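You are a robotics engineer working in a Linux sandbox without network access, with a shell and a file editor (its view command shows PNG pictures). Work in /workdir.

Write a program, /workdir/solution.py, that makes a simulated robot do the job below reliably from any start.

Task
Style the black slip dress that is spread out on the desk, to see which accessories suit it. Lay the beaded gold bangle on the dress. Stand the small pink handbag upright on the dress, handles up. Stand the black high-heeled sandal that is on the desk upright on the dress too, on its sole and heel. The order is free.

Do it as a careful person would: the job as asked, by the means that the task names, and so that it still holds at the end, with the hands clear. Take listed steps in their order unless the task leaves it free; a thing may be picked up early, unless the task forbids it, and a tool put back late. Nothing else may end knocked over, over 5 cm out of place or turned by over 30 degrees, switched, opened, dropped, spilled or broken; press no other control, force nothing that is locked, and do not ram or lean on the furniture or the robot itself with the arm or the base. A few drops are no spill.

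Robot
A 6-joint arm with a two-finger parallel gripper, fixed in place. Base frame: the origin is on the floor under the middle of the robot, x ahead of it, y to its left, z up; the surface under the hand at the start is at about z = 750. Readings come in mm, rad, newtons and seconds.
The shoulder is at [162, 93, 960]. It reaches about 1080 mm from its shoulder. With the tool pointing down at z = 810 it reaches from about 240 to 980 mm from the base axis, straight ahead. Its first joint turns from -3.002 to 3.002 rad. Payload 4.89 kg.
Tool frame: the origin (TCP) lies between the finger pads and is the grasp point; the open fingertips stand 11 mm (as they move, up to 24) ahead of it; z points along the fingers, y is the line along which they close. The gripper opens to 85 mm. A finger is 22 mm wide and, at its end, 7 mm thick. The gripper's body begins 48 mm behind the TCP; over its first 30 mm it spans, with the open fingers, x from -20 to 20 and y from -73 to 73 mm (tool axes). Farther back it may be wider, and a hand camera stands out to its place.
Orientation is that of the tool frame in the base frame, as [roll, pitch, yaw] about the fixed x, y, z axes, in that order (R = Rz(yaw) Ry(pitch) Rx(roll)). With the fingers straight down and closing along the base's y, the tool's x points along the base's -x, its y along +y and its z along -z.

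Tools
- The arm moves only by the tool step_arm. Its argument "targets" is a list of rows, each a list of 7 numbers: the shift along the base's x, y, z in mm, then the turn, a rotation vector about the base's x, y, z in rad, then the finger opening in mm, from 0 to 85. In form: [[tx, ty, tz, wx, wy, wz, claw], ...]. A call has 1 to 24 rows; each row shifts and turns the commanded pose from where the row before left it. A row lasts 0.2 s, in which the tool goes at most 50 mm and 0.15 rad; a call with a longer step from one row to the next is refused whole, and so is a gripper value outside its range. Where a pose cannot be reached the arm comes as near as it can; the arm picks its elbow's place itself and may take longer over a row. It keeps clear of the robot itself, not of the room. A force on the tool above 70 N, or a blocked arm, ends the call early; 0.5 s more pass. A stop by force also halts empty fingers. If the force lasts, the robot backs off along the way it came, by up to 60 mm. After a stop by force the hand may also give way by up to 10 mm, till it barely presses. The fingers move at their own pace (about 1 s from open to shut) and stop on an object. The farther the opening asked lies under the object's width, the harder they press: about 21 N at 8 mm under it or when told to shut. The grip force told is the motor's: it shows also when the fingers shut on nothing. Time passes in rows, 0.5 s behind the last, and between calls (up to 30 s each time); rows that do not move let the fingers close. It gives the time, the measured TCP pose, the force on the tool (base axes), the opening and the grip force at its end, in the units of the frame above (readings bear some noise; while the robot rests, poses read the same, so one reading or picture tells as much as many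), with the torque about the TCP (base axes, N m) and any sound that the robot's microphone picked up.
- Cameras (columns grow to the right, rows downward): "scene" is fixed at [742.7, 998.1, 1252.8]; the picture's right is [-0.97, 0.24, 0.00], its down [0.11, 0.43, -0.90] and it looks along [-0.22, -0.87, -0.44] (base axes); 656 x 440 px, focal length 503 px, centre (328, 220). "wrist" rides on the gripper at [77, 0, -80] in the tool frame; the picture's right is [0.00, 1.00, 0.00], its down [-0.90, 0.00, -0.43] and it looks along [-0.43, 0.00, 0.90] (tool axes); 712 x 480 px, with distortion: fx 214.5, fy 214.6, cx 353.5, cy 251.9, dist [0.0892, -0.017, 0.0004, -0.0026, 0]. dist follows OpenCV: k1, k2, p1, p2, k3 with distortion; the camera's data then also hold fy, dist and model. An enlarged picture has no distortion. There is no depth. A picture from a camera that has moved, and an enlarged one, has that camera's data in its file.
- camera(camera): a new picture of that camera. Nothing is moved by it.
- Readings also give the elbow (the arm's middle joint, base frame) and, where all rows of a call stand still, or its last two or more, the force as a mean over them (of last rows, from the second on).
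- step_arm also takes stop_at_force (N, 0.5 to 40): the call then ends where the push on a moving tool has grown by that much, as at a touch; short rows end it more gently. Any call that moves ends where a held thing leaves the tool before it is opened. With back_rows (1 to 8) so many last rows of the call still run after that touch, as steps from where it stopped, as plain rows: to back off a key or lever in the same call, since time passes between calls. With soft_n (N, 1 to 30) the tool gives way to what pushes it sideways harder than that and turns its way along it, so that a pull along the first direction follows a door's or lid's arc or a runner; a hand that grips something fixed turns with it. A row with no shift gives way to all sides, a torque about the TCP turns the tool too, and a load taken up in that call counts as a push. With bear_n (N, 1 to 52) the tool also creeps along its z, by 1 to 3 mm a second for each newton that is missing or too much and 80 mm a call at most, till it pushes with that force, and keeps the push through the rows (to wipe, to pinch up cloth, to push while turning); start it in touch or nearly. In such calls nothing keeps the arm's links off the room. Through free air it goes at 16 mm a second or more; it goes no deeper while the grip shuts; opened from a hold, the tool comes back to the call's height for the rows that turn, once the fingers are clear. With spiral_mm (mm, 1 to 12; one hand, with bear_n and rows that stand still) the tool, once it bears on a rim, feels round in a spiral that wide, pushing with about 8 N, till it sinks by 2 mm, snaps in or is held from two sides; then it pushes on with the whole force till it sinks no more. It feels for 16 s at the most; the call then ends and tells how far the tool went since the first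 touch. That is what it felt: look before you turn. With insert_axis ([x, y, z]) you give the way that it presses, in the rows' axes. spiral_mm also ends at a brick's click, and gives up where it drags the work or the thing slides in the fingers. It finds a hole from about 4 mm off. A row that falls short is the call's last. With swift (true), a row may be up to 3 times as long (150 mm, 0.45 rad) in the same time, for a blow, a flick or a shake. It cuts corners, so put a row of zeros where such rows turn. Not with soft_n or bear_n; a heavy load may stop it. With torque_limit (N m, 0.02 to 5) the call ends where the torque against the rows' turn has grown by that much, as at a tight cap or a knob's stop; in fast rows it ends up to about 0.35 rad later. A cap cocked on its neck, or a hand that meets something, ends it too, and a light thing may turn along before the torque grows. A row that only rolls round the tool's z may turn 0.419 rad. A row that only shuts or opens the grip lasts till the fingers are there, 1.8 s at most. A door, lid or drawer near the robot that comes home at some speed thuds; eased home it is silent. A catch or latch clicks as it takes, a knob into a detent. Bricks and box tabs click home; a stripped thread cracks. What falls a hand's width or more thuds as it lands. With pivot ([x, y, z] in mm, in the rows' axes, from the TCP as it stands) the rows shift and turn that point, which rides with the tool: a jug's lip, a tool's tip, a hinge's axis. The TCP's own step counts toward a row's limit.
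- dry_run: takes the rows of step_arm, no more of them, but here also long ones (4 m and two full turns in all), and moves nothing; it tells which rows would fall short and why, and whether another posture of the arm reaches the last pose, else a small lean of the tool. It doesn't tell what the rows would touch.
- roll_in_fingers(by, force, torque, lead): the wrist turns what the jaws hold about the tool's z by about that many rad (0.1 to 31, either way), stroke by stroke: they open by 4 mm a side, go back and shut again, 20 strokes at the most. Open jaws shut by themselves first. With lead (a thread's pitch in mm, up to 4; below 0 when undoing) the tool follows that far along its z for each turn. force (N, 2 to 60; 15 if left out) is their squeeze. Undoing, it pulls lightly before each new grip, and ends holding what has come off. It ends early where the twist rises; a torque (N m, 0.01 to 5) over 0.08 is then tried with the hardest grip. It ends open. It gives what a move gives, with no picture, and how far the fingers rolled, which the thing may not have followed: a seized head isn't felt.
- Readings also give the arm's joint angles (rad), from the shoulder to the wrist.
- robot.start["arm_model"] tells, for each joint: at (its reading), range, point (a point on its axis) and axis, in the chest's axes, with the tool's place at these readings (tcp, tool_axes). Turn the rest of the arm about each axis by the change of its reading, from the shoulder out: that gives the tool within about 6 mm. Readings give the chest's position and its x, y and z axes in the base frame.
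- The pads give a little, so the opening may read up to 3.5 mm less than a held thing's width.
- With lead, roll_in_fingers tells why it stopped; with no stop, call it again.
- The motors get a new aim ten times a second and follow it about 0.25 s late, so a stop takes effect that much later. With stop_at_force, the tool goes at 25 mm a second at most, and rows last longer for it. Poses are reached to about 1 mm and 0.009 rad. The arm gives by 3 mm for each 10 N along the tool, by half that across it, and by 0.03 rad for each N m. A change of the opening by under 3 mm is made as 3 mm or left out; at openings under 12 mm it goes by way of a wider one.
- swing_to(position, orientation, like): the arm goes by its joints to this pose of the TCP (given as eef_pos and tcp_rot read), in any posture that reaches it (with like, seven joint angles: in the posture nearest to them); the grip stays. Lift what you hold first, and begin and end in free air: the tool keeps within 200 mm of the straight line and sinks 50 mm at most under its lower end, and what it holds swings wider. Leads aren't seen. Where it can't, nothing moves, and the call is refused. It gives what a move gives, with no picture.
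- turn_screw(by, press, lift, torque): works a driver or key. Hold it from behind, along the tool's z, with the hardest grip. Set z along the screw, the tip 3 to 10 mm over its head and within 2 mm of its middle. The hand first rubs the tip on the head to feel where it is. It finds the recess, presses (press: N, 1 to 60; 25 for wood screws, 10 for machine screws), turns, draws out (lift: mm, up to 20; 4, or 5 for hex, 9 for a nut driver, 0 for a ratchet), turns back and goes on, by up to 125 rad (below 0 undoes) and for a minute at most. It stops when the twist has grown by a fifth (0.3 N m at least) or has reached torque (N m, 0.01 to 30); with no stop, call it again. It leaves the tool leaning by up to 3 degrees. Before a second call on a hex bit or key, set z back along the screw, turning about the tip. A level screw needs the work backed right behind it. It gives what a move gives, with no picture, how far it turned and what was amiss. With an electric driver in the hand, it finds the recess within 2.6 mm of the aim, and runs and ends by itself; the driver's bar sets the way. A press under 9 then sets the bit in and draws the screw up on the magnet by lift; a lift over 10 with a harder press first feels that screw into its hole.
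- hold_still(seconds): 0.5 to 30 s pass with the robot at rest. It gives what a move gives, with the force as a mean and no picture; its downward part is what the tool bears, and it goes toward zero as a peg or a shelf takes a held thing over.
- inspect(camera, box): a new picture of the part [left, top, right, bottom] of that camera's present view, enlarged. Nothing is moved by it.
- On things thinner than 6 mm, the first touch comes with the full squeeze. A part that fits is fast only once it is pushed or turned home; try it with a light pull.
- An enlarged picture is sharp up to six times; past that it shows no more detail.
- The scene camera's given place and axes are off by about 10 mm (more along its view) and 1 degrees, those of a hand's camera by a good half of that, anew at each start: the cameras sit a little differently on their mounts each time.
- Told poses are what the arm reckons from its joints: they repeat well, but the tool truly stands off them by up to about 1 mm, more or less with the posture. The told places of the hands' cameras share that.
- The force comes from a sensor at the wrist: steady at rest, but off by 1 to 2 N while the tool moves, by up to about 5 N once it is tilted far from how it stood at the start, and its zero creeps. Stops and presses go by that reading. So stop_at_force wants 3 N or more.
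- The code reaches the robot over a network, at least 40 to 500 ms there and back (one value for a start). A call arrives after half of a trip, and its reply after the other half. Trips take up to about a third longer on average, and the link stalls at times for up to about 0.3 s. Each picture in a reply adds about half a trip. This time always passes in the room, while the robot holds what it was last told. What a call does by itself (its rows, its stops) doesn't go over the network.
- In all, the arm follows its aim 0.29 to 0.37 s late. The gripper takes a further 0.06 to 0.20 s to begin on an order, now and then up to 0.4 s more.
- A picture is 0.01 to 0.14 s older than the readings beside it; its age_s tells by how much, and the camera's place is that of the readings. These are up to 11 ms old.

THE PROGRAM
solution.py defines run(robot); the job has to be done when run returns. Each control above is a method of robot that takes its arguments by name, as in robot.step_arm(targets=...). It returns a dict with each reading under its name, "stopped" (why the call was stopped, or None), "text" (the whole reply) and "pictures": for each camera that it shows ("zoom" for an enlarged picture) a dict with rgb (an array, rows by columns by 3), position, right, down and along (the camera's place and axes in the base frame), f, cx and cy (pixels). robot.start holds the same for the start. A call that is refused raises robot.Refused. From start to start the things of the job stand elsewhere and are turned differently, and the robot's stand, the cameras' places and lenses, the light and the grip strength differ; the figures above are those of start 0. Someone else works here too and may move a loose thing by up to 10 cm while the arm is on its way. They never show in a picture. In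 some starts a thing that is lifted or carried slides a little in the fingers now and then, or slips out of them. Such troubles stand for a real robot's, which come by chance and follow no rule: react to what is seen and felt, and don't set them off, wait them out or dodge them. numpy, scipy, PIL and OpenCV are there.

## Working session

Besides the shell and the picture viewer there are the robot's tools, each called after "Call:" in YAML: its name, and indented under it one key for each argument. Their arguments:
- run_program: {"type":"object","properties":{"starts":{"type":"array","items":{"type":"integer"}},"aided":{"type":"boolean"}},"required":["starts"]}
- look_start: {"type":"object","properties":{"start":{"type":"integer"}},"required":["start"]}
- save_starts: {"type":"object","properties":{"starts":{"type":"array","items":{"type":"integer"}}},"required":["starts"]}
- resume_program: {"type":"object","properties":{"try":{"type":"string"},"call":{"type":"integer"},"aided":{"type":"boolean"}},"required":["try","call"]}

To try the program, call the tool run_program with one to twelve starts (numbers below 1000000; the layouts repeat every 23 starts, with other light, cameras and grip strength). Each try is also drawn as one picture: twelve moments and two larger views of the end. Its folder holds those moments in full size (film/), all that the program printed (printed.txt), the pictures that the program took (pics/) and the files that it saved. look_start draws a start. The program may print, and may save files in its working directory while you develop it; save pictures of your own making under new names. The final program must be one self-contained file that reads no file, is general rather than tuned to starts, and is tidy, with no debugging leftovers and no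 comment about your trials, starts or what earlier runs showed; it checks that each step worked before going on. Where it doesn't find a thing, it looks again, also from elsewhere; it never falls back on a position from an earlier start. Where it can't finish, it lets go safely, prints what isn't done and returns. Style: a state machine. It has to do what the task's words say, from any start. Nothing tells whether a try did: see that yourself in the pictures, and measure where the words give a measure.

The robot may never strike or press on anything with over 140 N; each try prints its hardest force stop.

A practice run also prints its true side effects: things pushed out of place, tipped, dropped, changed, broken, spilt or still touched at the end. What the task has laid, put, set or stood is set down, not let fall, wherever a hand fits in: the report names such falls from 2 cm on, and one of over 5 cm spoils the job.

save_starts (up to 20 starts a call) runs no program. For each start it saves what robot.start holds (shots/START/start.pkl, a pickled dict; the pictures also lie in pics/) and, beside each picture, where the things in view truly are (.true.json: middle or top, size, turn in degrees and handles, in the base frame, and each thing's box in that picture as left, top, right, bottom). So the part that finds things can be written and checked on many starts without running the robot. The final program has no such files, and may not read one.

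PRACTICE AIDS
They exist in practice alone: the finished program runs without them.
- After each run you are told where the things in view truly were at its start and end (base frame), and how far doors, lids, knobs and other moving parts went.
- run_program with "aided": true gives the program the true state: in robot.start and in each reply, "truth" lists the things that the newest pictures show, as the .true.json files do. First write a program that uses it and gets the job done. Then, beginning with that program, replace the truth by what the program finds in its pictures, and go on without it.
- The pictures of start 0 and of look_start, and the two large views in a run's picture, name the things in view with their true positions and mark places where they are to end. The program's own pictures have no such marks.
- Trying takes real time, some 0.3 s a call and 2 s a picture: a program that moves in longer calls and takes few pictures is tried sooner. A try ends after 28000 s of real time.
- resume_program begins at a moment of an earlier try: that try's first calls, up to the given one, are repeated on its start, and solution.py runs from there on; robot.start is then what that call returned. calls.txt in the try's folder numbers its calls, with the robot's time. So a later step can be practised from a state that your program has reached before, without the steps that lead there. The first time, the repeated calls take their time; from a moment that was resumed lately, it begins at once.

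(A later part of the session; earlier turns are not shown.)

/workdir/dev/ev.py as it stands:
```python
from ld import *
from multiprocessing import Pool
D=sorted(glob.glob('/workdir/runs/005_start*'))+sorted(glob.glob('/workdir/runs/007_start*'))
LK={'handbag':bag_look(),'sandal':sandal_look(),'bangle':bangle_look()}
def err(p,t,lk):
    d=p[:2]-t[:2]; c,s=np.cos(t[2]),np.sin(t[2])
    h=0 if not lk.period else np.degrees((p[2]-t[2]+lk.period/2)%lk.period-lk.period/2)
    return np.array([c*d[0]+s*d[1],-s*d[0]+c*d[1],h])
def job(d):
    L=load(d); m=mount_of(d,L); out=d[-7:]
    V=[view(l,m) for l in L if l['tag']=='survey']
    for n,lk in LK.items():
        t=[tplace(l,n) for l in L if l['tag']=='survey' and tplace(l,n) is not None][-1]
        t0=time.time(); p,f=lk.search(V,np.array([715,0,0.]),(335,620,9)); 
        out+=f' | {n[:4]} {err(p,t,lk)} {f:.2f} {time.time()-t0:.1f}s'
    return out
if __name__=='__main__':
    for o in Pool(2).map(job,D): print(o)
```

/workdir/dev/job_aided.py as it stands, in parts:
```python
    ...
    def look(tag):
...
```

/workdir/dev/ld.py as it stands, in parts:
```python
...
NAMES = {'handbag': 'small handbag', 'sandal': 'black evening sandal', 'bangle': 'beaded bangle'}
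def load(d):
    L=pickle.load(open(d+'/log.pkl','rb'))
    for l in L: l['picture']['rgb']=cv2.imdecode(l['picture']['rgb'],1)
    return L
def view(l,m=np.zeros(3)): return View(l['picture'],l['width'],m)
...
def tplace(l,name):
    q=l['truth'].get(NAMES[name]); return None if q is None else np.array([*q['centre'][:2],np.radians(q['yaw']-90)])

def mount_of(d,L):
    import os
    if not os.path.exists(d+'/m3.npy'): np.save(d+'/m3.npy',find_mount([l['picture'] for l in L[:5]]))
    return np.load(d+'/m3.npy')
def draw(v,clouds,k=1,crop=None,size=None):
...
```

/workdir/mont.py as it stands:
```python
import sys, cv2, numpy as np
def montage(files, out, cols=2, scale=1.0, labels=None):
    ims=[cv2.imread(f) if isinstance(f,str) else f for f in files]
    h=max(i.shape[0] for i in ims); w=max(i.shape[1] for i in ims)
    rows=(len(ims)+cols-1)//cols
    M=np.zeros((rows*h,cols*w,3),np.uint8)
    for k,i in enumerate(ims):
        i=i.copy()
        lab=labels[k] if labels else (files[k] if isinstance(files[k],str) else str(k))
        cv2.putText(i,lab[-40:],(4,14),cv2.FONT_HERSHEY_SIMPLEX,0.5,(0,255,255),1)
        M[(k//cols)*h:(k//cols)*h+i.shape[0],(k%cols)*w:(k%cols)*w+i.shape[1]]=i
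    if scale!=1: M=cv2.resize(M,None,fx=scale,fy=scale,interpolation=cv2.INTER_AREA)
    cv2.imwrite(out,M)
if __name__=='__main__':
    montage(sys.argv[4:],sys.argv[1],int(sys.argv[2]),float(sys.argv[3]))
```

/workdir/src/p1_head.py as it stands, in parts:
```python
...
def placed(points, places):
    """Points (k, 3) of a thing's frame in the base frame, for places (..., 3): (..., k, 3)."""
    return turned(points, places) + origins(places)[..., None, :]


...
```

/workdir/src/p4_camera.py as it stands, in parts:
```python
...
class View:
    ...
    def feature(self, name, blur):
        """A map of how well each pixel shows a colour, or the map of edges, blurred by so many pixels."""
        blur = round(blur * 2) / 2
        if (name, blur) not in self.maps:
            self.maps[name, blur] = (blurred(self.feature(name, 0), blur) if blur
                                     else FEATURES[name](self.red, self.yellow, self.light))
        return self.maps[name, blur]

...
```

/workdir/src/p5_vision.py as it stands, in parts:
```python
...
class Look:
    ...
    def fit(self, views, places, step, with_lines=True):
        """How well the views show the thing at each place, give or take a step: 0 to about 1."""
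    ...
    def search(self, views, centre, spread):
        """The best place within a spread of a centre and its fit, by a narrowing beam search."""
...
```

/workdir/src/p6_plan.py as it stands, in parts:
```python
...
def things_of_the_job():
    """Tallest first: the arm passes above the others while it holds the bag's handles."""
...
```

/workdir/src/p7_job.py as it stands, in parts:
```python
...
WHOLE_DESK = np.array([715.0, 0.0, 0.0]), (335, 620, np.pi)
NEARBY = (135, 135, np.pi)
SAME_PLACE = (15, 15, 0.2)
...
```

```bash
cd /workdir; grep "sandal" runs/010_start76/out.txt | cut -c1-250; for s in 70 73 74; do echo == $s; grep -B2 -A4 "carry sandal     > SET_DOWN" runs/010_start$s/out.txt | head -7 | cut -c1-230; done
```

```text
  97.6 sight sandal     > PLAN     p [ 507.1   50.6 1149.8] y 180 F [-0.6, -0.4, -0.4] w 85.1 gf 0.1 #11 est [617.5  51.6] 71 true [624.0, 49.0, 833.0] 70 tilt 0 foot 750.0 margin 0  
  97.6 plan sandal      > APPROACH p [ 507.1   50.6 1149.8] y 180 F [-0.6, -0.4, -0.4] w 85.1 gf 0.1 #11 est [617.5  51.6] 71  
 105.4 approach sandal  > DESCEND  p [635.   78.1 904. ] y 70 F [0.3, -0.3, -0.3] w 85.1 gf 0.0 #13 est [621.2  51.6] 70 true [624.0, 49.0, 833.0] 70 tilt 0 foot 750.0  
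 111.8 descend sandal   > GRIP     p [610.8  18.9 798.9] y 70 F [0.4, -0.8, 0.3] w 85.1 gf 0.0 #14 est [621.2  51.6] 70 true [624.0, 49.0, 833.0] 70 tilt 0 foot 750.0  
 115.2 grip sandal      > LIFT     p [611.   19.2 799.4] y 70 F [0.2, -1.1, 0.2] w 56.8 gf 24.9 #15 est [621.2  51.6] 70 true [621.0, 49.0, 833.0] 70 tilt 0 foot 750.0  
 117.4 lift sandal      > CARRY    p [611.7  19.9 817.1] y 70 F [-0.6, 0.0, -3.4] w 56.8 gf 24.8 #16 est [621.2  51.6] 70 true [622.0, 50.0, 851.0] 70 tilt 0 foot 767.0  
 120.2 carry sandal     > SET_DOWN p [650.4  24.1 818.6] y 70 F [-0.5, 0.2, -0.4] w 56.8 gf 16.6 #17 est [621.2  51.6] 70 true [663.0, 58.0, 833.0] 68 tilt 0 foot 750.0  
 122.0 set_down sandal  > RELEASE  p [650.4  24.2 818.7] y 70 F [-0.1, -0.6, -0.7] w 56.8 gf 24.9 #17 est [660.   55.8] 70 stopped in row 3: the force on the tool changed by as much as was asked; the commanded pose now lies on the row's line, as far 
 126.3 release sandal   > SIGHT    p [671.3  80.6 922.5] y 70 F [-0.4, -0.7, -0.6] w 85.1 gf 0.0 #17 est [660.   55.8] 70  
 131.0 sight sandal     > PLAN     p [ 549.6   54.3 1150. ] y 180 F [0.0, 0.7, -0.3] w 85.1 gf 0.0 #18 est [657.2  60.5] 69 true [663.0, 58.0, 833.0] 68 tilt 0 foot 750.0 margin 0  
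 131.0 plan sandal      > APPROACH p [ 549.6   54.3 1150. ] y 180 F [0.0, 0.7, -0.3] w 85.1 gf 0.0 #18 est [657.2  60.5] 69  
 139.1 approach sandal  > DESCEND  p [675.3  86.6 905.1] y 68 F [1.2, 0.2, 0.7] w 85.1 gf 0.0 #20 est [661.8  60.5] 68 true [663.0, 58.0, 833.0] 68 tilt 0 foot 750.0  
 145.5 descend sandal   > GRIP     p [650.5  30.  798.3] y 68 F [0.5, 0.3, 0.1] w 85.1 gf 0.1 #21 est [661.8  60.5] 68 true [663.0, 58.0, 833.0] 68 tilt 0 foot 750.0  
 148.9 grip sandal      > LIFT     p [650.6  30.  798.6] y 68 F [1.2, -0.2, 0.5] w 56.8 gf 25.1 #22 est [661.8  60.5] 68 true [661.0, 59.0, 833.0] 69 tilt 0 foot 750.0  
 151.1 lift sandal      > SET_DOWN p [650.8  28.9 818.1] y 67 F [0.6, 0.1, -2.2] w 56.8 gf 25.4 #23 est [661.8  60.5] 68 true [662.0, 58.0, 843.0] 68 tilt 1 foot 758.0  
 154.2 set_down sandal  > RELEASE  p [651.1  29.5 809.1] y 67 F [0.4, 0.1, -1.5] w 56.8 gf 24.6 #23 est [661.9  60.7] 67 stopped in row 10: the force on the tool changed by as much as was asked; the commanded pose now lies on the row's line, as far a
 158.9 release sandal   > SIGHT    p [674.1  84.7 912.8] y 68 F [0.5, -0.2, -1.0] w 85.1 gf 0.1 #23 est [661.9  60.7] 67  
 163.7 sight sandal     > PLAN     p [ 552.4   60.  1150.8] y 180 F [0.0, 0.8, -0.8] w 85.1 gf 0.1 #24 est [657.2  60.7] 68 true [663.0, 59.0, 833.0] 68 tilt 0 foot 750.0 margin 0  
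 163.7 plan sandal      > APPROACH p [ 552.4   60.  1150.8] y 180 F [0.0, 0.8, -0.8] w 85.1 gf 0.1 #24 est [657.2  60.7] 68  
 171.4 approach sandal  > SIGHT    p [674.3  87.  903.6] y 67 F [-0.5, 0.2, -0.1] w 85.1 gf 0.0 #26 est [690.  133.9] -109 true [663.0, 59.0, 833.0] 68 tilt 0 foot 750.0  
 176.8 sight sandal     > PLAN     p [ 580.1  133.4 1151.2] y 180 F [0.5, 0.6, 0.3] w 85.1 gf 0.1 #27 est [657.2  60.7] 68 true [663.0, 59.0, 833.0] 68 tilt 0 foot 750.0 margin 0  
 176.8 plan sandal      > APPROACH p [ 580.1  133.4 1151.2] y 180 F [0.5, 0.6, 0.3] w 85.1 gf 0.1 #27 est [657.2  60.7] 68  
 184.8 approach sandal  > DESCEND  p [675.   87.6 904.6] y 68 F [0.7, -0.3, -0.2] w 85.1 gf 0.0 #29 est [661.9  60.7] 67 true [663.0, 59.0, 833.0] 68 tilt 0 foot 750.0  
 191.3 descend sandal   > GRIP     p [650.3  29.6 799.1] y 68 F [0.2, -0.3, 0.3] w 85.1 gf 0.1 #30 est [661.9  60.7] 67 true [663.0, 59.0, 833.0] 68 tilt 0 foot 750.0  
 194.8 grip sandal      > LIFT     p [650.4  29.7 799.4] y 68 F [0.7, -0.1, 1.0] w 56.8 gf 24.7 #31 est [661.9  60.7] 67 true [662.0, 59.0, 833.0] 68 tilt 0 foot 750.0  
 197.1 lift sandal      > CARRY    p [651.4  29.9 817.5] y 67 F [0.5, -0.7, -2.5] w 56.8 gf 25.1 #32 est [661.9  60.7] 67 true [663.0, 60.0, 851.0] 68 tilt 0 foot 767.0  
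 199.7 carry sandal     > CARRY    p [682.5  32.8 817.9] y 68 F [-0.6, -0.4, -1.5] w 56.8 gf 24.8 #33 est [661.9  60.7] 67 true [694.0, 62.0, 852.0] 68 tilt 1 foot 767.0  
 202.3 carry sandal     > CARRY    p [714.3  34.8 818.3] y 68 F [-0.2, -0.6, -2.7] w 56.8 gf 25.1 #34 est [661.9  60.7] 67 true [725.0, 64.0, 852.0] 69 tilt 0 foot 769.0  
 204.9 carry sandal     > CARRY    p [745.8  39.7 817.9] y 68 F [-0.2, -0.6, -2.6] w 56.8 gf 24.4 #35 est [661.9  60.7] 67 true [757.0, 69.0, 852.0] 69 tilt 0 foot 768.0  
 207.5 carry sandal     > CARRY    p [778.6  41.9 817.5] y 69 F [0.0, -0.1, -2.2] w 56.8 gf 24.2 #36 est [661.9  60.7] 67 true [790.0, 72.0, 852.0] 69 tilt 1 foot 768.0  
 210.1 carry sandal     > CARRY    p [811.6  46.  818.4] y 68 F [-0.6, -0.7, -1.8] w 56.8 gf 25.2 #37 est [661.9  60.7] 67 true [823.0, 76.0, 852.0] 69 tilt 0 foot 768.0  
 212.9 carry sandal     > SET_DOWN p [844.4  48.6 817.9] y 69 F [0.1, -0.6, -1.9] w 56.8 gf 24.7 #38 est [661.9  60.7] 67 true [855.0, 78.0, 852.0] 69 tilt 0 foot 768.0  
 216.9 set_down sandal  > RELEASE  p [844.6  47.8 801.8] y 69 F [0.0, -0.7, -1.2] w 56.8 gf 24.8 #38 est [854.8  79.2] 69 stopped in row 15: the force on the tool changed by as much as was asked; the commanded pose now lies on the row's line, as far 
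 221.4 release sandal   > SIGHT    p [866.1 103.7 904.6] y 69 F [0.0, -0.1, -0.5] w 85.1 gf 0.1 #38 est [854.8  79.2] 69  
 226.2 sight sandal     > CHOOSE   p [ 745.1   78.8 1150.3] y 180 F [0.6, -0.4, -0.1] w 85.1 gf 0.0 #39 est [851.1  80.2] 70 true [856.0, 78.0, 836.0] 69 tilt 0 foot 752.0 margin 55  
 226.2 choose sandal    > SIGHT    p [ 745.1   78.8 1150.3] y 180 F [0.6, -0.4, -0.1] w 85.1 gf 0.0 #39 est [478.1 316.9] 0  
 281.8 sight sandal     > CHOOSE   p [ 740.7   79.5 1150. ] y 180 F [-0.4, 0.4, -0.4] w 85.1 gf 0.1 #45 est [851.1  80.2] 70 true [856.0, 78.0, 836.0] 69 tilt 0 foot 752.0 margin 59  
 281.8 choose sandal    > SIGHT    p [ 740.7   79.5 1150. ] y 180 F [-0.4, 0.4, -0.4] w 85.1 gf 0.1 #45 est [ 873.4 -159.8] 172  
== 70
 106.3 grip sandal      > LIFT     p [441.  221.8 799.8] y 268 F [0.2, 2.6, -0.3] w 56.8 gf 25.5 #15 est [442.2 189.4] -92 true [441.0, 191.0, 833.0] -91 tilt 0 foot 750.0  
 108.7 lift sandal      > CARRY    p [441.5 222.7 816.9] y 268 F [-0.4, 2.2, -3.0] w 56.8 gf 25.9 #16 est [442.2 189.4] -92 true [441.0, 192.0, 851.0] -92 tilt 1 foot 766.0  
 112.1 carry sandal     > SET_DOWN p [454.8 179.7 818.6] y 268 F [-0.5, 1.9, -2.7] w 56.8 gf 25.5 #17 est [442.2 189.4] -92 true [455.0, 145.0, 834.0] -92 tilt 0 foot 750.0  
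 114.0 set_down sandal  > RELEASE  p [454.7 179.7 818.1] y 268 F [-0.9, 2.3, -2.8] w 56.8 gf 26.0 #17 est [455.5 146.6] 268 stopped in row 3: the force on the tool changed by as much as was asked; the commanded pose now lies on th
 118.6 release sandal   > SIGHT    p [452.6 120.1 922.6] y 268 F [-0.6, 2.2, -1.6] w 85.1 gf 0.0 #17 est [455.5 146.6] 268  
 122.9 sight sandal     > PLAN     p [ 479.9  146.1 1150.2] y 180 F [-0.5, -0.5, -0.2] w 85.1 gf 0.0 #18 est [453.7 144.8] 267 true [454.0, 145.0, 833.0] -92 tilt 0 foot 750.0 margin 0  
 122.9 plan sandal      > APPROACH p [ 479.9  146.1 1150.2] y 180 F [-0.5, -0.5, -0.2] w 85.1 gf 0.0 #18 est [453.7 144.8] 267  
== 73
 114.1 grip sandal      > LIFT     p [493.  -75.4 799.1] y 128 F [-0.2, -0.8, -1.0] w 57.2 gf 23.8 #15 est [471.2 -51.6] 128 true [472.0, -52.0, 833.0] -231 tilt 0 foot 750.0  
 116.6 lift sandal      > CARRY    p [492.6 -76.8 818.1] y 128 F [-0.1, -0.3, -3.3] w 57.2 gf 23.8 #16 est [471.2 -51.6] 128 true [472.0, -53.0, 852.0] -230 tilt 1 foot 768.0  
 119.7 carry sandal     > SET_DOWN p [534.4 -65.7 818. ] y 128 F [-0.1, -0.5, -3.3] w 56.8 gf 24.6 #17 est [471.2 -51.6] 128 true [516.0, -45.0, 853.0] -231 tilt 6 foot 757.0  
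 123.8 set_down sandal  > RELEASE  p [533.8 -65.9 800.6] y 128 F [-0.2, -0.4, -2.8] w 56.8 gf 24.3 #17 est [512.1 -41. ] 128 stopped in row 14: the force on the tool changed by as much as was asked; the commanded pose now lies on 
 128.4 release sandal   > SIGHT    p [497.2 -18.1 905.2] y 128 F [-0.5, -0.5, -1.3] w 85.2 gf 0.0 #17 est [512.1 -41. ] 128  
 131.8 sight sandal     > PLAN     p [ 480.2  -41.6 1149.6] y 180 F [0.5, -0.2, -0.1] w 85.2 gf 0.1 #18 est [514.9 -34.4] 128 true [513.0, -41.0, 833.0] -232 tilt 0 foot 750.0 margin 0  
 131.8 plan sandal      > APPROACH p [ 480.2  -41.6 1149.6] y 180 F [0.5, -0.2, -0.1] w 85.2 gf 0.1 #18 est [514.9 -34.4] 128  
== 74
 100.6 grip sandal      > LIFT     p [ 530.8 -136.2  799.9] y 38 F [2.3, 1.8, -0.9] w 56.9 gf 26.9 #15 est [ 554.7 -115.3] 38 true [556.0, -116.0, 833.0] 37 tilt 0 foot 750.0  
 102.5 lift sandal      > CARRY    p [ 530.6 -136.8  817.8] y 38 F [1.2, 1.9, -3.4] w 56.9 gf 26.2 #16 est [ 554.7 -115.3] 38 true [555.0, -117.0, 851.0] 37 tilt 0 foot 767.0  
 105.3 carry sandal     > SET_DOWN p [ 554.6 -104.3  818.2] y 47 F [1.7, 1.7, -1.5] w 56.9 gf 11.5 #17 est [ 554.7 -115.3] 38 true [576.0, -76.0, 834.0] 49 tilt 2 foot 749.0  
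 106.7 set_down sandal  > RELEASE  p [ 554.7 -104.3  818.3] y 47 F [1.1, 1.5, -1.2] w 56.9 gf 26.4 #17 est [575.8 -78.8] 47 stopped in row 3: the force on the tool changed by as much as was asked; the commanded pose now lies on th
 110.7 release sandal   > SIGHT    p [595.  -59.9 922.4] y 47 F [1.5, 1.8, -1.8] w 85.2 gf 0.1 #17 est [575.8 -78.8] 47  
 115.8 sight sandal     > PLAN     p [ 480.3  -80.2 1148.9] y 180 F [-0.6, -1.0, -0.4] w 85.2 gf 0.1 #18 est [575.8 -75.1] 50 true [579.0, -77.0, 833.0] 49 tilt 0 foot 750.0 margin 0  
 115.8 plan sandal      > APPROACH p [ 480.3  -80.2 1148.9] y 180 F [-0.6, -1.0, -0.4] w 85.2 gf 0.1 #18 est [575.8 -75.1] 50  
```

View /workdir/runs/010_start76/film.png

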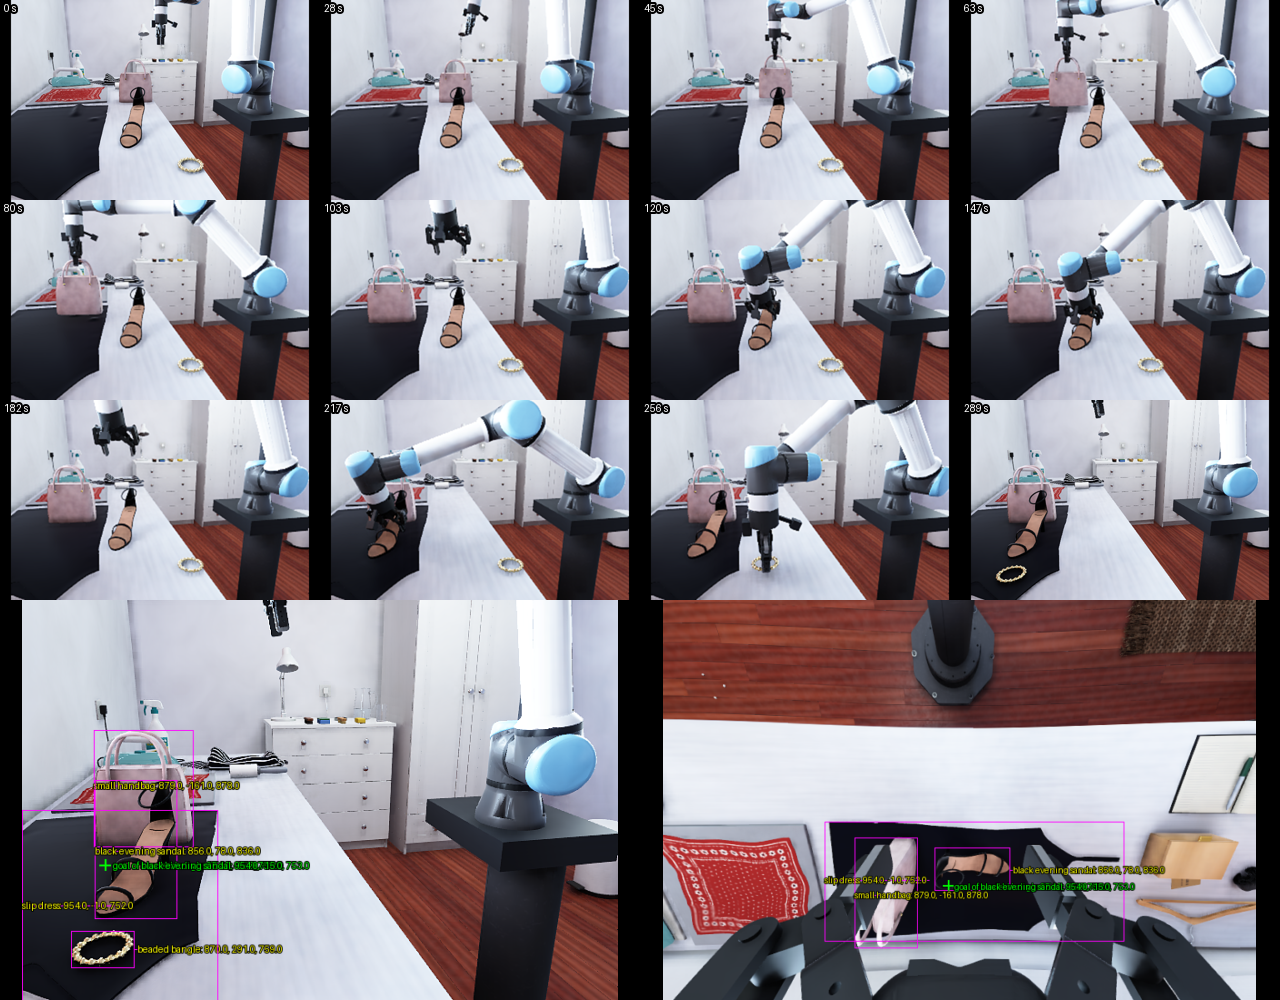

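```bash
cd /workdir; cat dev/ld.py; cat dev/ev2.py; cat > dev/one.py <<'EOF'
import sys, pickle
sys.path.insert(0,'dev')
from ld import *
EOF
```

```text
import pickle,glob,sys,time,numpy as np,cv2
sys.path.insert(0,'/workdir')
from mont import montage
import types
M=types.ModuleType('M'); sys.modules['M']=M
exec(''.join(open(f).read() for f in sorted(glob.glob('/workdir/src/p[1-7]*.py'))),M.__dict__)
globals().update({k:v for k,v in M.__dict__.items() if not k.startswith('__')})
np.set_printoptions(precision=1,suppress=True,linewidth=200)
NAMES = {'handbag': 'small handbag', 'sandal': 'black evening sandal', 'bangle': 'beaded bangle'}
def load(d):
    L=pickle.load(open(d+'/log.pkl','rb'))
    for l in L: l['picture']['rgb']=cv2.imdecode(l['picture']['rgb'],1)
    return L
def view(l,m=np.zeros(3)): return View(l['picture'],l['width'],m)
def fm(m): return str(m[:3].round(1).tolist())+str(np.degrees(m[3:]).round(2).tolist())
def tplace(l,name):
    q=l['truth'].get(NAMES[name]); return None if q is None else np.array([*q['centre'][:2],np.radians(q['yaw']-90)])

def mount_of(d,L):
    import os
    if not os.path.exists(d+'/m3.npy'): np.save(d+'/m3.npy',find_mount([l['picture'] for l in L[:5]]))
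    return np.load(d+'/m3.npy')
def draw(v,clouds,k=1,crop=None,size=None):
    im=cv2.resize(v.rgb[...,::-1],None,fx=k,fy=k,interpolation=cv2.INTER_CUBIC)
    e=cv2.resize(v.clear.astype(np.uint8),None,fx=k,fy=k,interpolation=cv2.INTER_NEAREST)>0
    im[e^ndimage.binary_erosion(e)]=(0,255,0)
    allp=[]
    for P,col in clouds:
        uv,ok=v.pixels(P)
        for p in uv[ok]: cv2.circle(im,tuple(np.round(((p+0.5)*k-0.5)*16).astype(int)),16,col,-1,cv2.LINE_AA,4)
        allp.append(uv[ok])
    if crop:
        a=np.vstack(allp)*k
        if len(a):
            c=(a.min(0)+a.max(0))/2;s=int((a.max(0)-a.min(0)).max()+30*k)
            im=cv2.getRectSubPix(im,(s,s),tuple(map(float,c)))
        im=cv2.resize(im,(crop,crop),interpolation=cv2.INTER_AREA)
    return im
from ev import *
def job(d):
    L=load(d); m=mount_of(d,L); R=[]; rng=np.random.default_rng(0)
    for l in L:
        w=l['tag'].split()
        if len(w)<2 or w[0] not in ('before','high','hover','at','left','after'): continue
        n=w[1]; t=tplace(l,n)
        if t is None or l['truth'][NAMES[n]]['tilt']>8: continue
        v=view(l,m); c=t[:2]+rng.uniform(-60,60,2)
        t0=time.time(); p,f=LK[n].search([v],np.r_[c,0],(130,130,9)); dt=time.time()-t0
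        fn=np.nan
        if w[0] in('before','after','high'):
            c=t[:2]+[0,-300 if t[1]>0 else 300]; fn=LK[n].search([v],np.r_[c,0],(130,130,9))[1]
        R.append((d[-7:],n,w[0],err(p,t,LK[n]),f,fn,dt))
    return R
if __name__=='__main__':
    R=sum(Pool(2).map(job,D),[]); pickle.dump(R,open('ev2.pkl','wb'))
    np.set_printoptions(precision=2)
    for n in LK:
        for tag in ('before','high','hover','at','left','after'):
            r=[x for x in R if x[1]==n and x[2]==tag]; e=np.array([x[3] for x in r]); f=np.array([x[4] for x in r]); fn=np.array([x[5] for x in r])
            bad=np.linalg.norm(e,axis=1)>15
            print(n,tag,len(r),'mean',e[~bad].mean(0),'sd',e[~bad].std(0),'max',abs(e[~bad]).max(0),'fit',np.percentile(f[~bad],[0,50]),'null',np.percentile(fn,[50,100]),'t%.1f'%np.mean([x[6] for x in r]))
            for x,b in zip(r,bad):
                if b: print('    BAD',x[0],x[3],round(x[4],2))
```

```bash
cd /workdir; cat > dev/one.py <<'EOF'
from ld import *
d='runs/010_start76'; L=load(d); m=mount_of(d,L)
l=L[25]; v=view(l,m); th=things_of_the_job()[1]; t=tplace(l,'sandal'); print(l['tag'],t)
for c in ([661.9,60.7,1.18],[657.2,60.7,1.19],[660,60,1.17],[663,59,1.2]):
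    c=np.array(c)
    print(th.look.search([v],c,NEARBY), th.look.search([v],c,SAME_PLACE))
p=np.array([690,133.9,np.radians(-109)])
print(th.look.fit([v],np.array([p,t]),1.0))
a=draw(v,[(placed(th.cloud,t),(0,255,0)),(placed(th.cloud,p),(0,0,255))],k=1)
b=cv2.cvtColor((v.feature('tan',0)*255).clip(0,255).astype(np.uint8),cv2.COLOR_GRAY2BGR)
cv2.imwrite('v/one.png',np.vstack([a,b]))
EOF
cd /workdir && python3 dev/one.py
```

```text
approach sandal [663.   59.    1.2]
(array([692.8, 133.8,  -1.9]), np.float64(0.7706108117557409)) (array([661. ,  60.7,   1.2]), np.float64(0.7343588276253552))
(array([692.8, 133.8,   4.3]), np.float64(0.7631650397255725)) (array([661.9,  61.6,   1.2]), np.float64(0.7460340362881157))
(array([690. , 134.1,   4.4]), np.float64(0.7642924367914149)) (array([661.9,  60.9,   1.2]), np.float64(0.7466043216267877))
(array([693. , 134. ,  -1.9]), np.float64(0.7645878564836924)) (array([662.1,  61.8,   1.2]), np.float64(0.7397643268622851))
[0.8 0.5]
```

View /workdir/v/one.png

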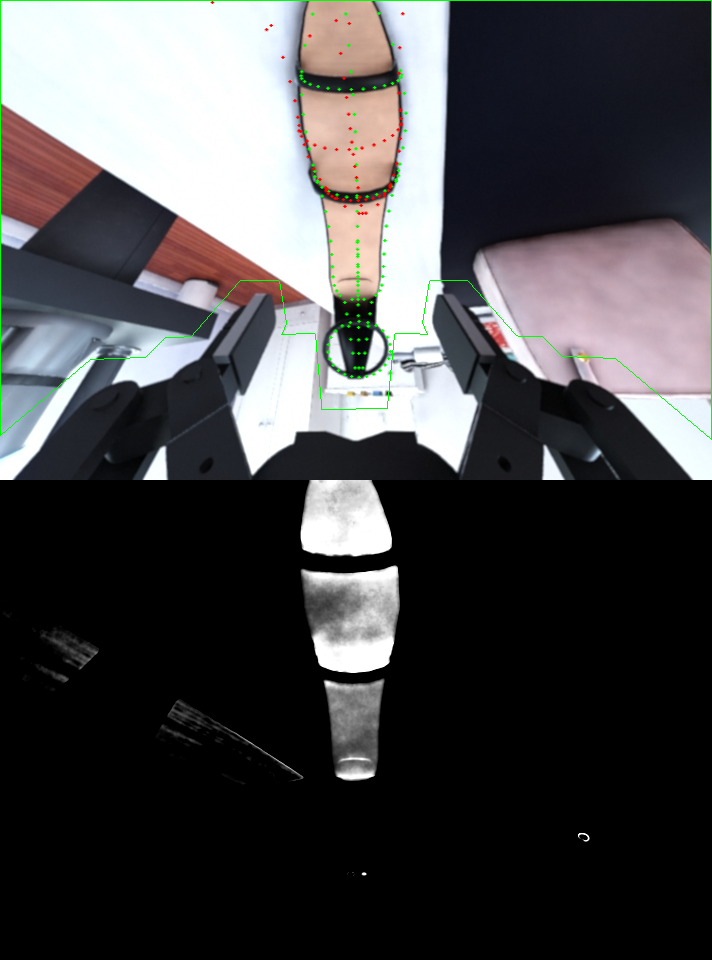

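```bash
cd /workdir; nproc; cat > dev/ev3.py <<'EOF'
from ld import *
from multiprocessing import Pool
cv2.setNumThreads(1)
TH={t.name:t for t in things_of_the_job()}
def err(p,t,look):
    d=p[:2]-t[:2]; a=0 if not look.period else (p[2]-t[2]+look.period/2)%look.period-look.period/2
    return np.array([*d,np.degrees(a)])
def job(d):
    L=load(d); m=mount_of(d,L); R=[]; k=0
    for i,l in enumerate(L):
        w=l['tag'].split()
        if len(w)<2 or w[0] not in ('sight','approach','descend'): continue
        n=w[1]; t=tplace(l,n); tag=w[0]
        if tag=='approach': tag+=str(1 if L[i-1]['tag'].startswith('sight') else 2)
        if t is None or l['truth'][NAMES[n]]['tilt']>8: continue
        v=view(l,m); lk=TH[n].look
        p,f=lk.search([v],t,SAME_PLACE)
        q,g=lk.search([v],t,NEARBY) if tag!='descend' else (p,f)
        R.append((d[-11:]+f'#{i}',n,tag,err(p,t,lk),f,err(q,t,lk),g))
    return R
if __name__=='__main__':
    D=sorted(sum((glob.glob(f'runs/{a}_*') for a in sys.argv[1:]),[]))
    R=sum(Pool(2).map(job,D),[]); pickle.dump(R,open('ev3.pkl','wb'))
    np.set_printoptions(precision=2)
    for n in TH:
        for tag in ('sight','approach1','approach2','descend'):
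            r=[x for x in R if x[1]==n and x[2]==tag]; e=np.array([x[3] for x in r]); f=np.array([x[4] for x in r])
            print(n,tag,len(r),'mean',e.mean(0),'sd',e.std(0),'max',abs(e).max(0),'fit',np.percentile(f,[0,10,50]),r[int(np.argmin(f))][0])
            for x in r:
                if np.linalg.norm(x[5]-x[3])>8: print('    DIFF',x[0],x[3],round(x[4],2),x[5],round(x[6],2))
EOF
time python3 dev/ev3.py 008 009 010
```

```text
2
handbag sight 91 mean [-0.52 -0.62  0.19] sd [3.75 2.6  1.6 ] max [15.94 11.25  4.7 ] fit [0.34 0.7  0.81] 009_start46#5
handbag approach1 30 mean [-0.44 -0.31  0.03] sd [2.66 2.17 0.75] max [5.62 5.62 1.88] fit [0.74 0.81 0.91] 008_start31#6
handbag approach2 30 mean [-1.   -0.47 -0.22] sd [1.92 1.67 0.9 ] max [4.69 4.69 1.88] fit [0.79 0.83 0.91] 009_start46#8
handbag descend 30 mean [-0.94 -0.5  -0.25] sd [1.33 1.38 1.16] max [2.81 3.75 2.82] fit [0.74 0.81 0.88] 009_start46#9
sandal sight 99 mean [-0.42  0.06  0.01] sd [3.07 3.22 0.74] max [7.5  8.44 1.88] fit [0.9  1.02 1.11] 010_start76#17
sandal approach1 39 mean [-0.17  0.55 -0.19] sd [2.03 2.85 0.86] max [3.75 5.62 1.88] fit [0.88 1.01 1.05] 008_start31#11
sandal approach2 39 mean [ 0.02  0.31 -0.02] sd [1.25 1.65 0.66] max [2.81 4.69 0.94] fit [0.74 0.91 0.95] 010_start76#25
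    DIFF 010_start76#12 [-0.94  1.88 -0.  ] 0.75 [ 28.12  75.   179.54] 0.79
    DIFF 010_start76#25 [-0.94  1.88  0.  ] 0.74 [  28.12   75.   -179.52] 0.76
sandal descend 38 mean [ 0.25 -1.21  0.49] sd [4.61 5.44 1.55] max [ 8.44 12.19  3.76] fit [0.72 0.73 0.83] 009_start52#13
bangle sight 60 mean [-1.5  -0.47  0.  ] sd [3.16 2.64 0.  ] max [7.5  5.62 0.  ] fit [0.95 1.02 1.16] 010_start76#39
bangle approach1 30 mean [-2.5   0.25  0.  ] sd [2.36 2.23 0.  ] max [7.5 5.  0. ] fit [0.92 1.05 1.12] 009_start50#28
bangle approach2 30 mean [-3.33  1.17  0.  ] sd [1.59 1.47 0.  ] max [6.88 4.38 0.  ] fit [0.98 1.01 1.08] 008_start30#25
bangle descend 30 mean [-3.44  1.02  0.  ] sd [1.45 1.27 0.  ] max [5.62 3.75 0.  ] fit [0.79 0.91 0.99] 009_start50#30
real	1m24.757s
user	2m29.700s
sys	0m7.820s
```

```bash
cd /workdir; head -8 runs/009_start46/out.txt | cut -c1-220; cat > dev/one.py <<'EOF'
from ld import *
R=pickle.load(open('ev3.pkl','rb'))
r=sorted([x for x in R if x[1]=='handbag' and x[2]=='sight'],key=lambda x:x[4])[:8]
ims=[]
th=things_of_the_job()[0]
for x in r:
    print(x[0],x[3],round(x[4],2),x[5],round(x[6],2))
for x in r[:3]:
    d,i=x[0].split('#'); d='runs/'+d; L=load(d); m=mount_of(d,L); l=L[int(i)]; v=view(l,m); t=tplace(l,'handbag')
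    a=draw(v,[(placed(th.cloud,t)[::3],(0,255,0))],k=1)
    b=cv2.cvtColor((v.feature('pink',0)*85+170).clip(0,255).astype(np.uint8),cv2.COLOR_GRAY2BGR)
    ims.append(np.hstack([a,b]))
cv2.imwrite('v/one.png',np.vstack(ims))
EOF
cd /workdir && python3 dev/one.py
```

```text
  11.8 survey           > CHOOSE   p [ 571.2  429.2 1190. ] y 180 F [-0.1, 0.1, -0.5] w 85.2 gf 0.1 #5  
  11.8 choose           > SIGHT    p [ 571.2  429.2 1190. ] y 180 F [-0.1, 0.1, -0.5] w 85.2 gf 0.1 #5 est [ 436.6 -213.8] 90  
  28.1 sight handbag    > PLAN     p [ 479.4 -353.9 1150.2] y 180 F [0.0, 0.7, -0.3] w 85.2 gf 0.1 #7 est [ 437.5 -215.6] 88 true [438.0, -218.0, 876.0] -270 tilt 0 foot 750.0 margin 0  
  28.1 plan handbag     > APPROACH p [ 479.4 -353.9 1150.2] y 180 F [0.0, 0.7, -0.3] w 85.2 gf 0.1 #7 est [ 437.5 -215.6] 88  
  34.2 approach handbag > DESCEND  p [ 435.4 -218.5 1061.1] y 269 F [-0.2, 0.1, 0.1] w 85.2 gf 0.1 #9 est [ 435.6 -220.3] 91 true [438.0, -218.0, 876.0] -270 tilt 0 foot 750.0  
  38.6 descend handbag  > GRIP     p [ 436.2 -220.4  991.4] y 271 F [0.1, 0.2, 0.2] w 85.2 gf 0.0 #10 est [ 435.6 -220.3] 91 true [438.0, -218.0, 876.0] -270 tilt 0 foot 750.0  
  41.9 grip handbag     > LIFT     p [ 436.3 -220.3  991.5] y 271 F [0.7, 0.2, 0.3] w 54.5 gf 26.3 #10 est [ 435.6 -220.3] 91  
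  45.4 lift handbag     > CARRY    p [ 435.1 -220.4 1020.2] y 271 F [-0.1, 0.1, -4.6] w 54.5 gf 26.7 #10 est [ 435.6 -220.3] 91  
009_start46#5 [-15.9   3.8  -0. ] 0.34 [-15.9   3.8  -0. ] 0.34
010_start73#5 [-0.9  0.9 -0.9] 0.64 [-0.9  0.9 -0.9] 0.64
010_start76#5 [-4.7  0.   1.9] 0.64 [-4.7  0.   1.9] 0.64
009_start46#6 [ 0.9  2.8 -0. ] 0.66 [ 0.9  2.8 -0. ] 0.66
010_start77#5 [-5.6 -2.8 -0.9] 0.67 [-5.6 -2.8 -0.9] 0.67
009_start54#9 [ -5.6 -11.2  -0. ] 0.68 [ -5.6 -11.2  -0. ] 0.68
008_start31#31 [-3.8  0.   0. ] 0.68 [-3.8  0.   0. ] 0.68
008_start31#9 [-2.8  0.   0. ] 0.69 [-2.8  0.   0. ] 0.69
```

View /workdir/v/one.png

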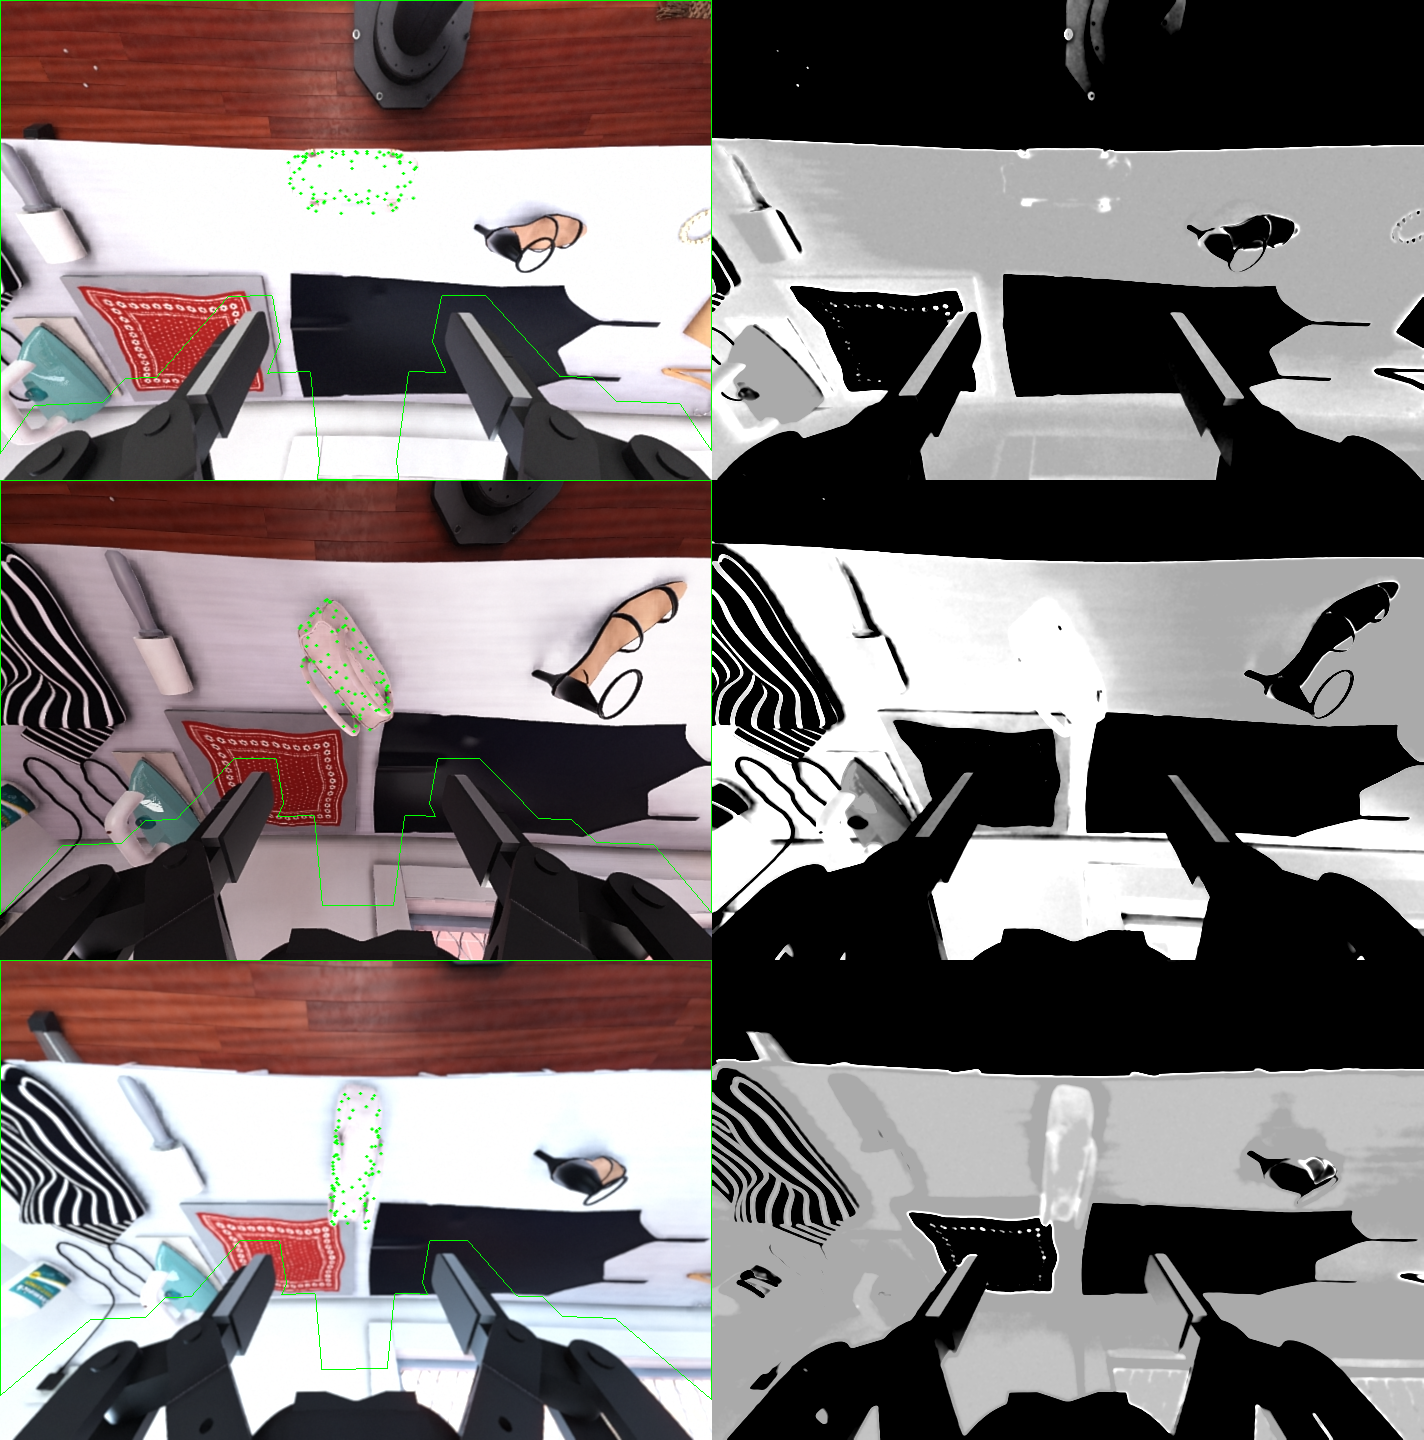

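```bash
cd /workdir; cat > dev/ev4.py <<'EOF'
from ev3 import *
def job(d):
    L=load(d); m=mount_of(d,L); V=[view(l,m) for l in L[:5]]; R=[]
    for n,th in TH.items():
        t=[x for x in (tplace(l,n) for l in L[:5]) if x is not None][0]
        p,f=th.look.search(V,*WHOLE_DESK); R.append((d[-11:],n,err(p,t,th.look),f))
    return R
if __name__=='__main__':
    D=sorted(sum((glob.glob(f'runs/{a}_*') for a in sys.argv[1:]),[]))
    R=sum(Pool(2).map(job,D),[])
    np.set_printoptions(precision=2)
    for n in TH:
        r=[x for x in R if x[1]==n]; e=np.array([x[2] for x in r]); f=np.array([x[3] for x in r])
        print(n,'max',abs(e).max(0),'fits',np.sort(f)[:8],[r[i][0] for i in np.argsort(f)[:3]])
EOF
time python3 dev/ev4.py 008 009 010
```

```text
handbag max [4.88 8.38 2.38] fits [0.48 0.58 0.59 0.62 0.63 0.65 0.66 0.66] ['010_start73', '010_start80', '010_start79']
sandal max [ 6.5  12.25  1.96] fits [0.76 0.77 0.79 0.79 0.8  0.8  0.8  0.82] ['009_start50', '010_start73', '008_start30']
bangle max [7.5  8.12 0.  ] fits [0.72 0.75 0.78 0.85 0.87 0.88 0.91 0.92] ['008_start31', '010_start80', '009_start50']
real	2m23.768s
user	4m1.323s
sys	0m23.375s
```

```bash
cd /workdir; cat > dev/one.py <<'EOF'
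from ld import *
import re
R=pickle.load(open('ev3.pkl','rb'))
out=[]
for x in R:
    if x[1]=='sandal' and x[2]=='descend':
        d,i=x[0].split('#'); d='runs/'+d; L=pickle.load(open(d+'/log.pkl','rb')); l=L[int(i)]; t=tplace(l,'sandal'); m=np.load(d+'/m3.npy')
        c,s=np.cos(t[2]),np.sin(t[2]); e=x[3]
        out.append((round(c*e[0]+s*e[1],1),round(c*e[1]-s*e[0],1),round(x[4],2),x[0],m.round(1).tolist()))
for o in sorted(out): print(*o)
EOF
cd /workdir && python3 dev/one.py
```

```text
-12.2 -0.2 0.78 010_start70#13 [-0.4, -0.8, 0.5]
-11.3 -0.7 0.73 010_start77#13 [3.4, -5.1, -0.5]
-9.5 1.5 0.94 010_start76#13 [-0.5, 0.6, -1.8]
-8.6 -1.1 0.78 008_start30#13 [3.6, -2.5, 5.0]
-8.5 0.5 0.75 010_start71#13 [-1.0, -3.2, 5.0]
-8.5 0.5 0.94 009_start48#13 [3.0, 0.4, -14.0]
-8.4 -0.5 0.74 010_start72#13 [0.6, -3.8, -1.2]
-8.4 -0.3 0.78 010_start70#20 [-0.4, -0.8, 0.5]
-8.0 0.3 1.02 009_start49#13 [-2.4, -0.8, -8.0]
-8.0 1.3 0.74 008_start31#13 [-0.9, -2.0, -2.5]
-7.6 -0.1 0.72 009_start52#13 [-1.6, -4.5, 0.2]
-7.6 1.2 0.78 010_start69#13 [2.5, 0.1, 5.8]
-7.5 -0.7 0.74 010_start78#13 [-0.6, -1.9, 4.5]
-7.5 -0.7 0.83 008_start32#13 [6.6, -3.6, -0.5]
-7.5 1.0 0.9 010_start76#20 [-0.5, 0.6, -1.8]
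-7.4 3.1 0.89 009_start55#13 [-1.8, 1.8, -2.0]
-7.2 -1.5 0.8 010_start73#20 [-1.8, 2.9, 5.8]
-7.1 0.7 0.93 010_start75#13 [-2.1, -0.2, -8.2]
-6.9 1.7 0.73 009_start52#20 [-1.6, -4.5, 0.2]
-6.8 -0.7 0.72 008_start25#13 [-1.4, -6.4, -3.5]
-6.8 -0.4 0.98 010_start79#13 [-2.1, 1.5, -4.2]
-6.6 -0.7 0.76 010_start73#13 [-1.8, 2.9, 5.8]
-6.6 0.4 0.78 009_start46#14 [-1.6, -4.5, 10.5]
-6.6 1.4 0.93 010_start76#29 [-0.5, 0.6, -1.8]
-6.6 1.6 0.77 009_start53#13 [0.9, 1.6, 6.8]
-6.4 1.7 1.07 009_start57#13 [2.1, -1.0, -8.8]
-6.3 -0.4 0.79 008_start26#13 [-5.2, 0.4, 7.0]
-6.2 1.1 0.95 010_start74#13 [0.4, 5.4, 1.8]
-6.0 2.0 0.97 009_start54#13 [-3.1, 2.4, -3.2]
-5.5 0.1 0.91 010_start80#13 [3.6, 0.6, -0.2]
-5.3 0.4 0.95 010_start74#20 [0.4, 5.4, 1.8]
-5.0 0.1 0.92 009_start56#20 [3.5, 4.0, -8.5]
-5.0 0.2 0.95 009_start56#13 [3.5, 4.0, -8.5]
-4.7 0.2 0.96 009_start50#13 [1.4, 4.2, -1.2]
-4.1 0.8 0.95 009_start51#13 [0.9, 2.5, -7.0]
-3.9 0.7 0.89 008_start28#20 [5.1, -4.0, -12.2]
-3.7 -0.1 0.81 009_start47#13 [0.4, 2.1, 2.5]
-2.8 0.9 0.84 008_start28#13 [5.1, -4.0, -12.2]
```

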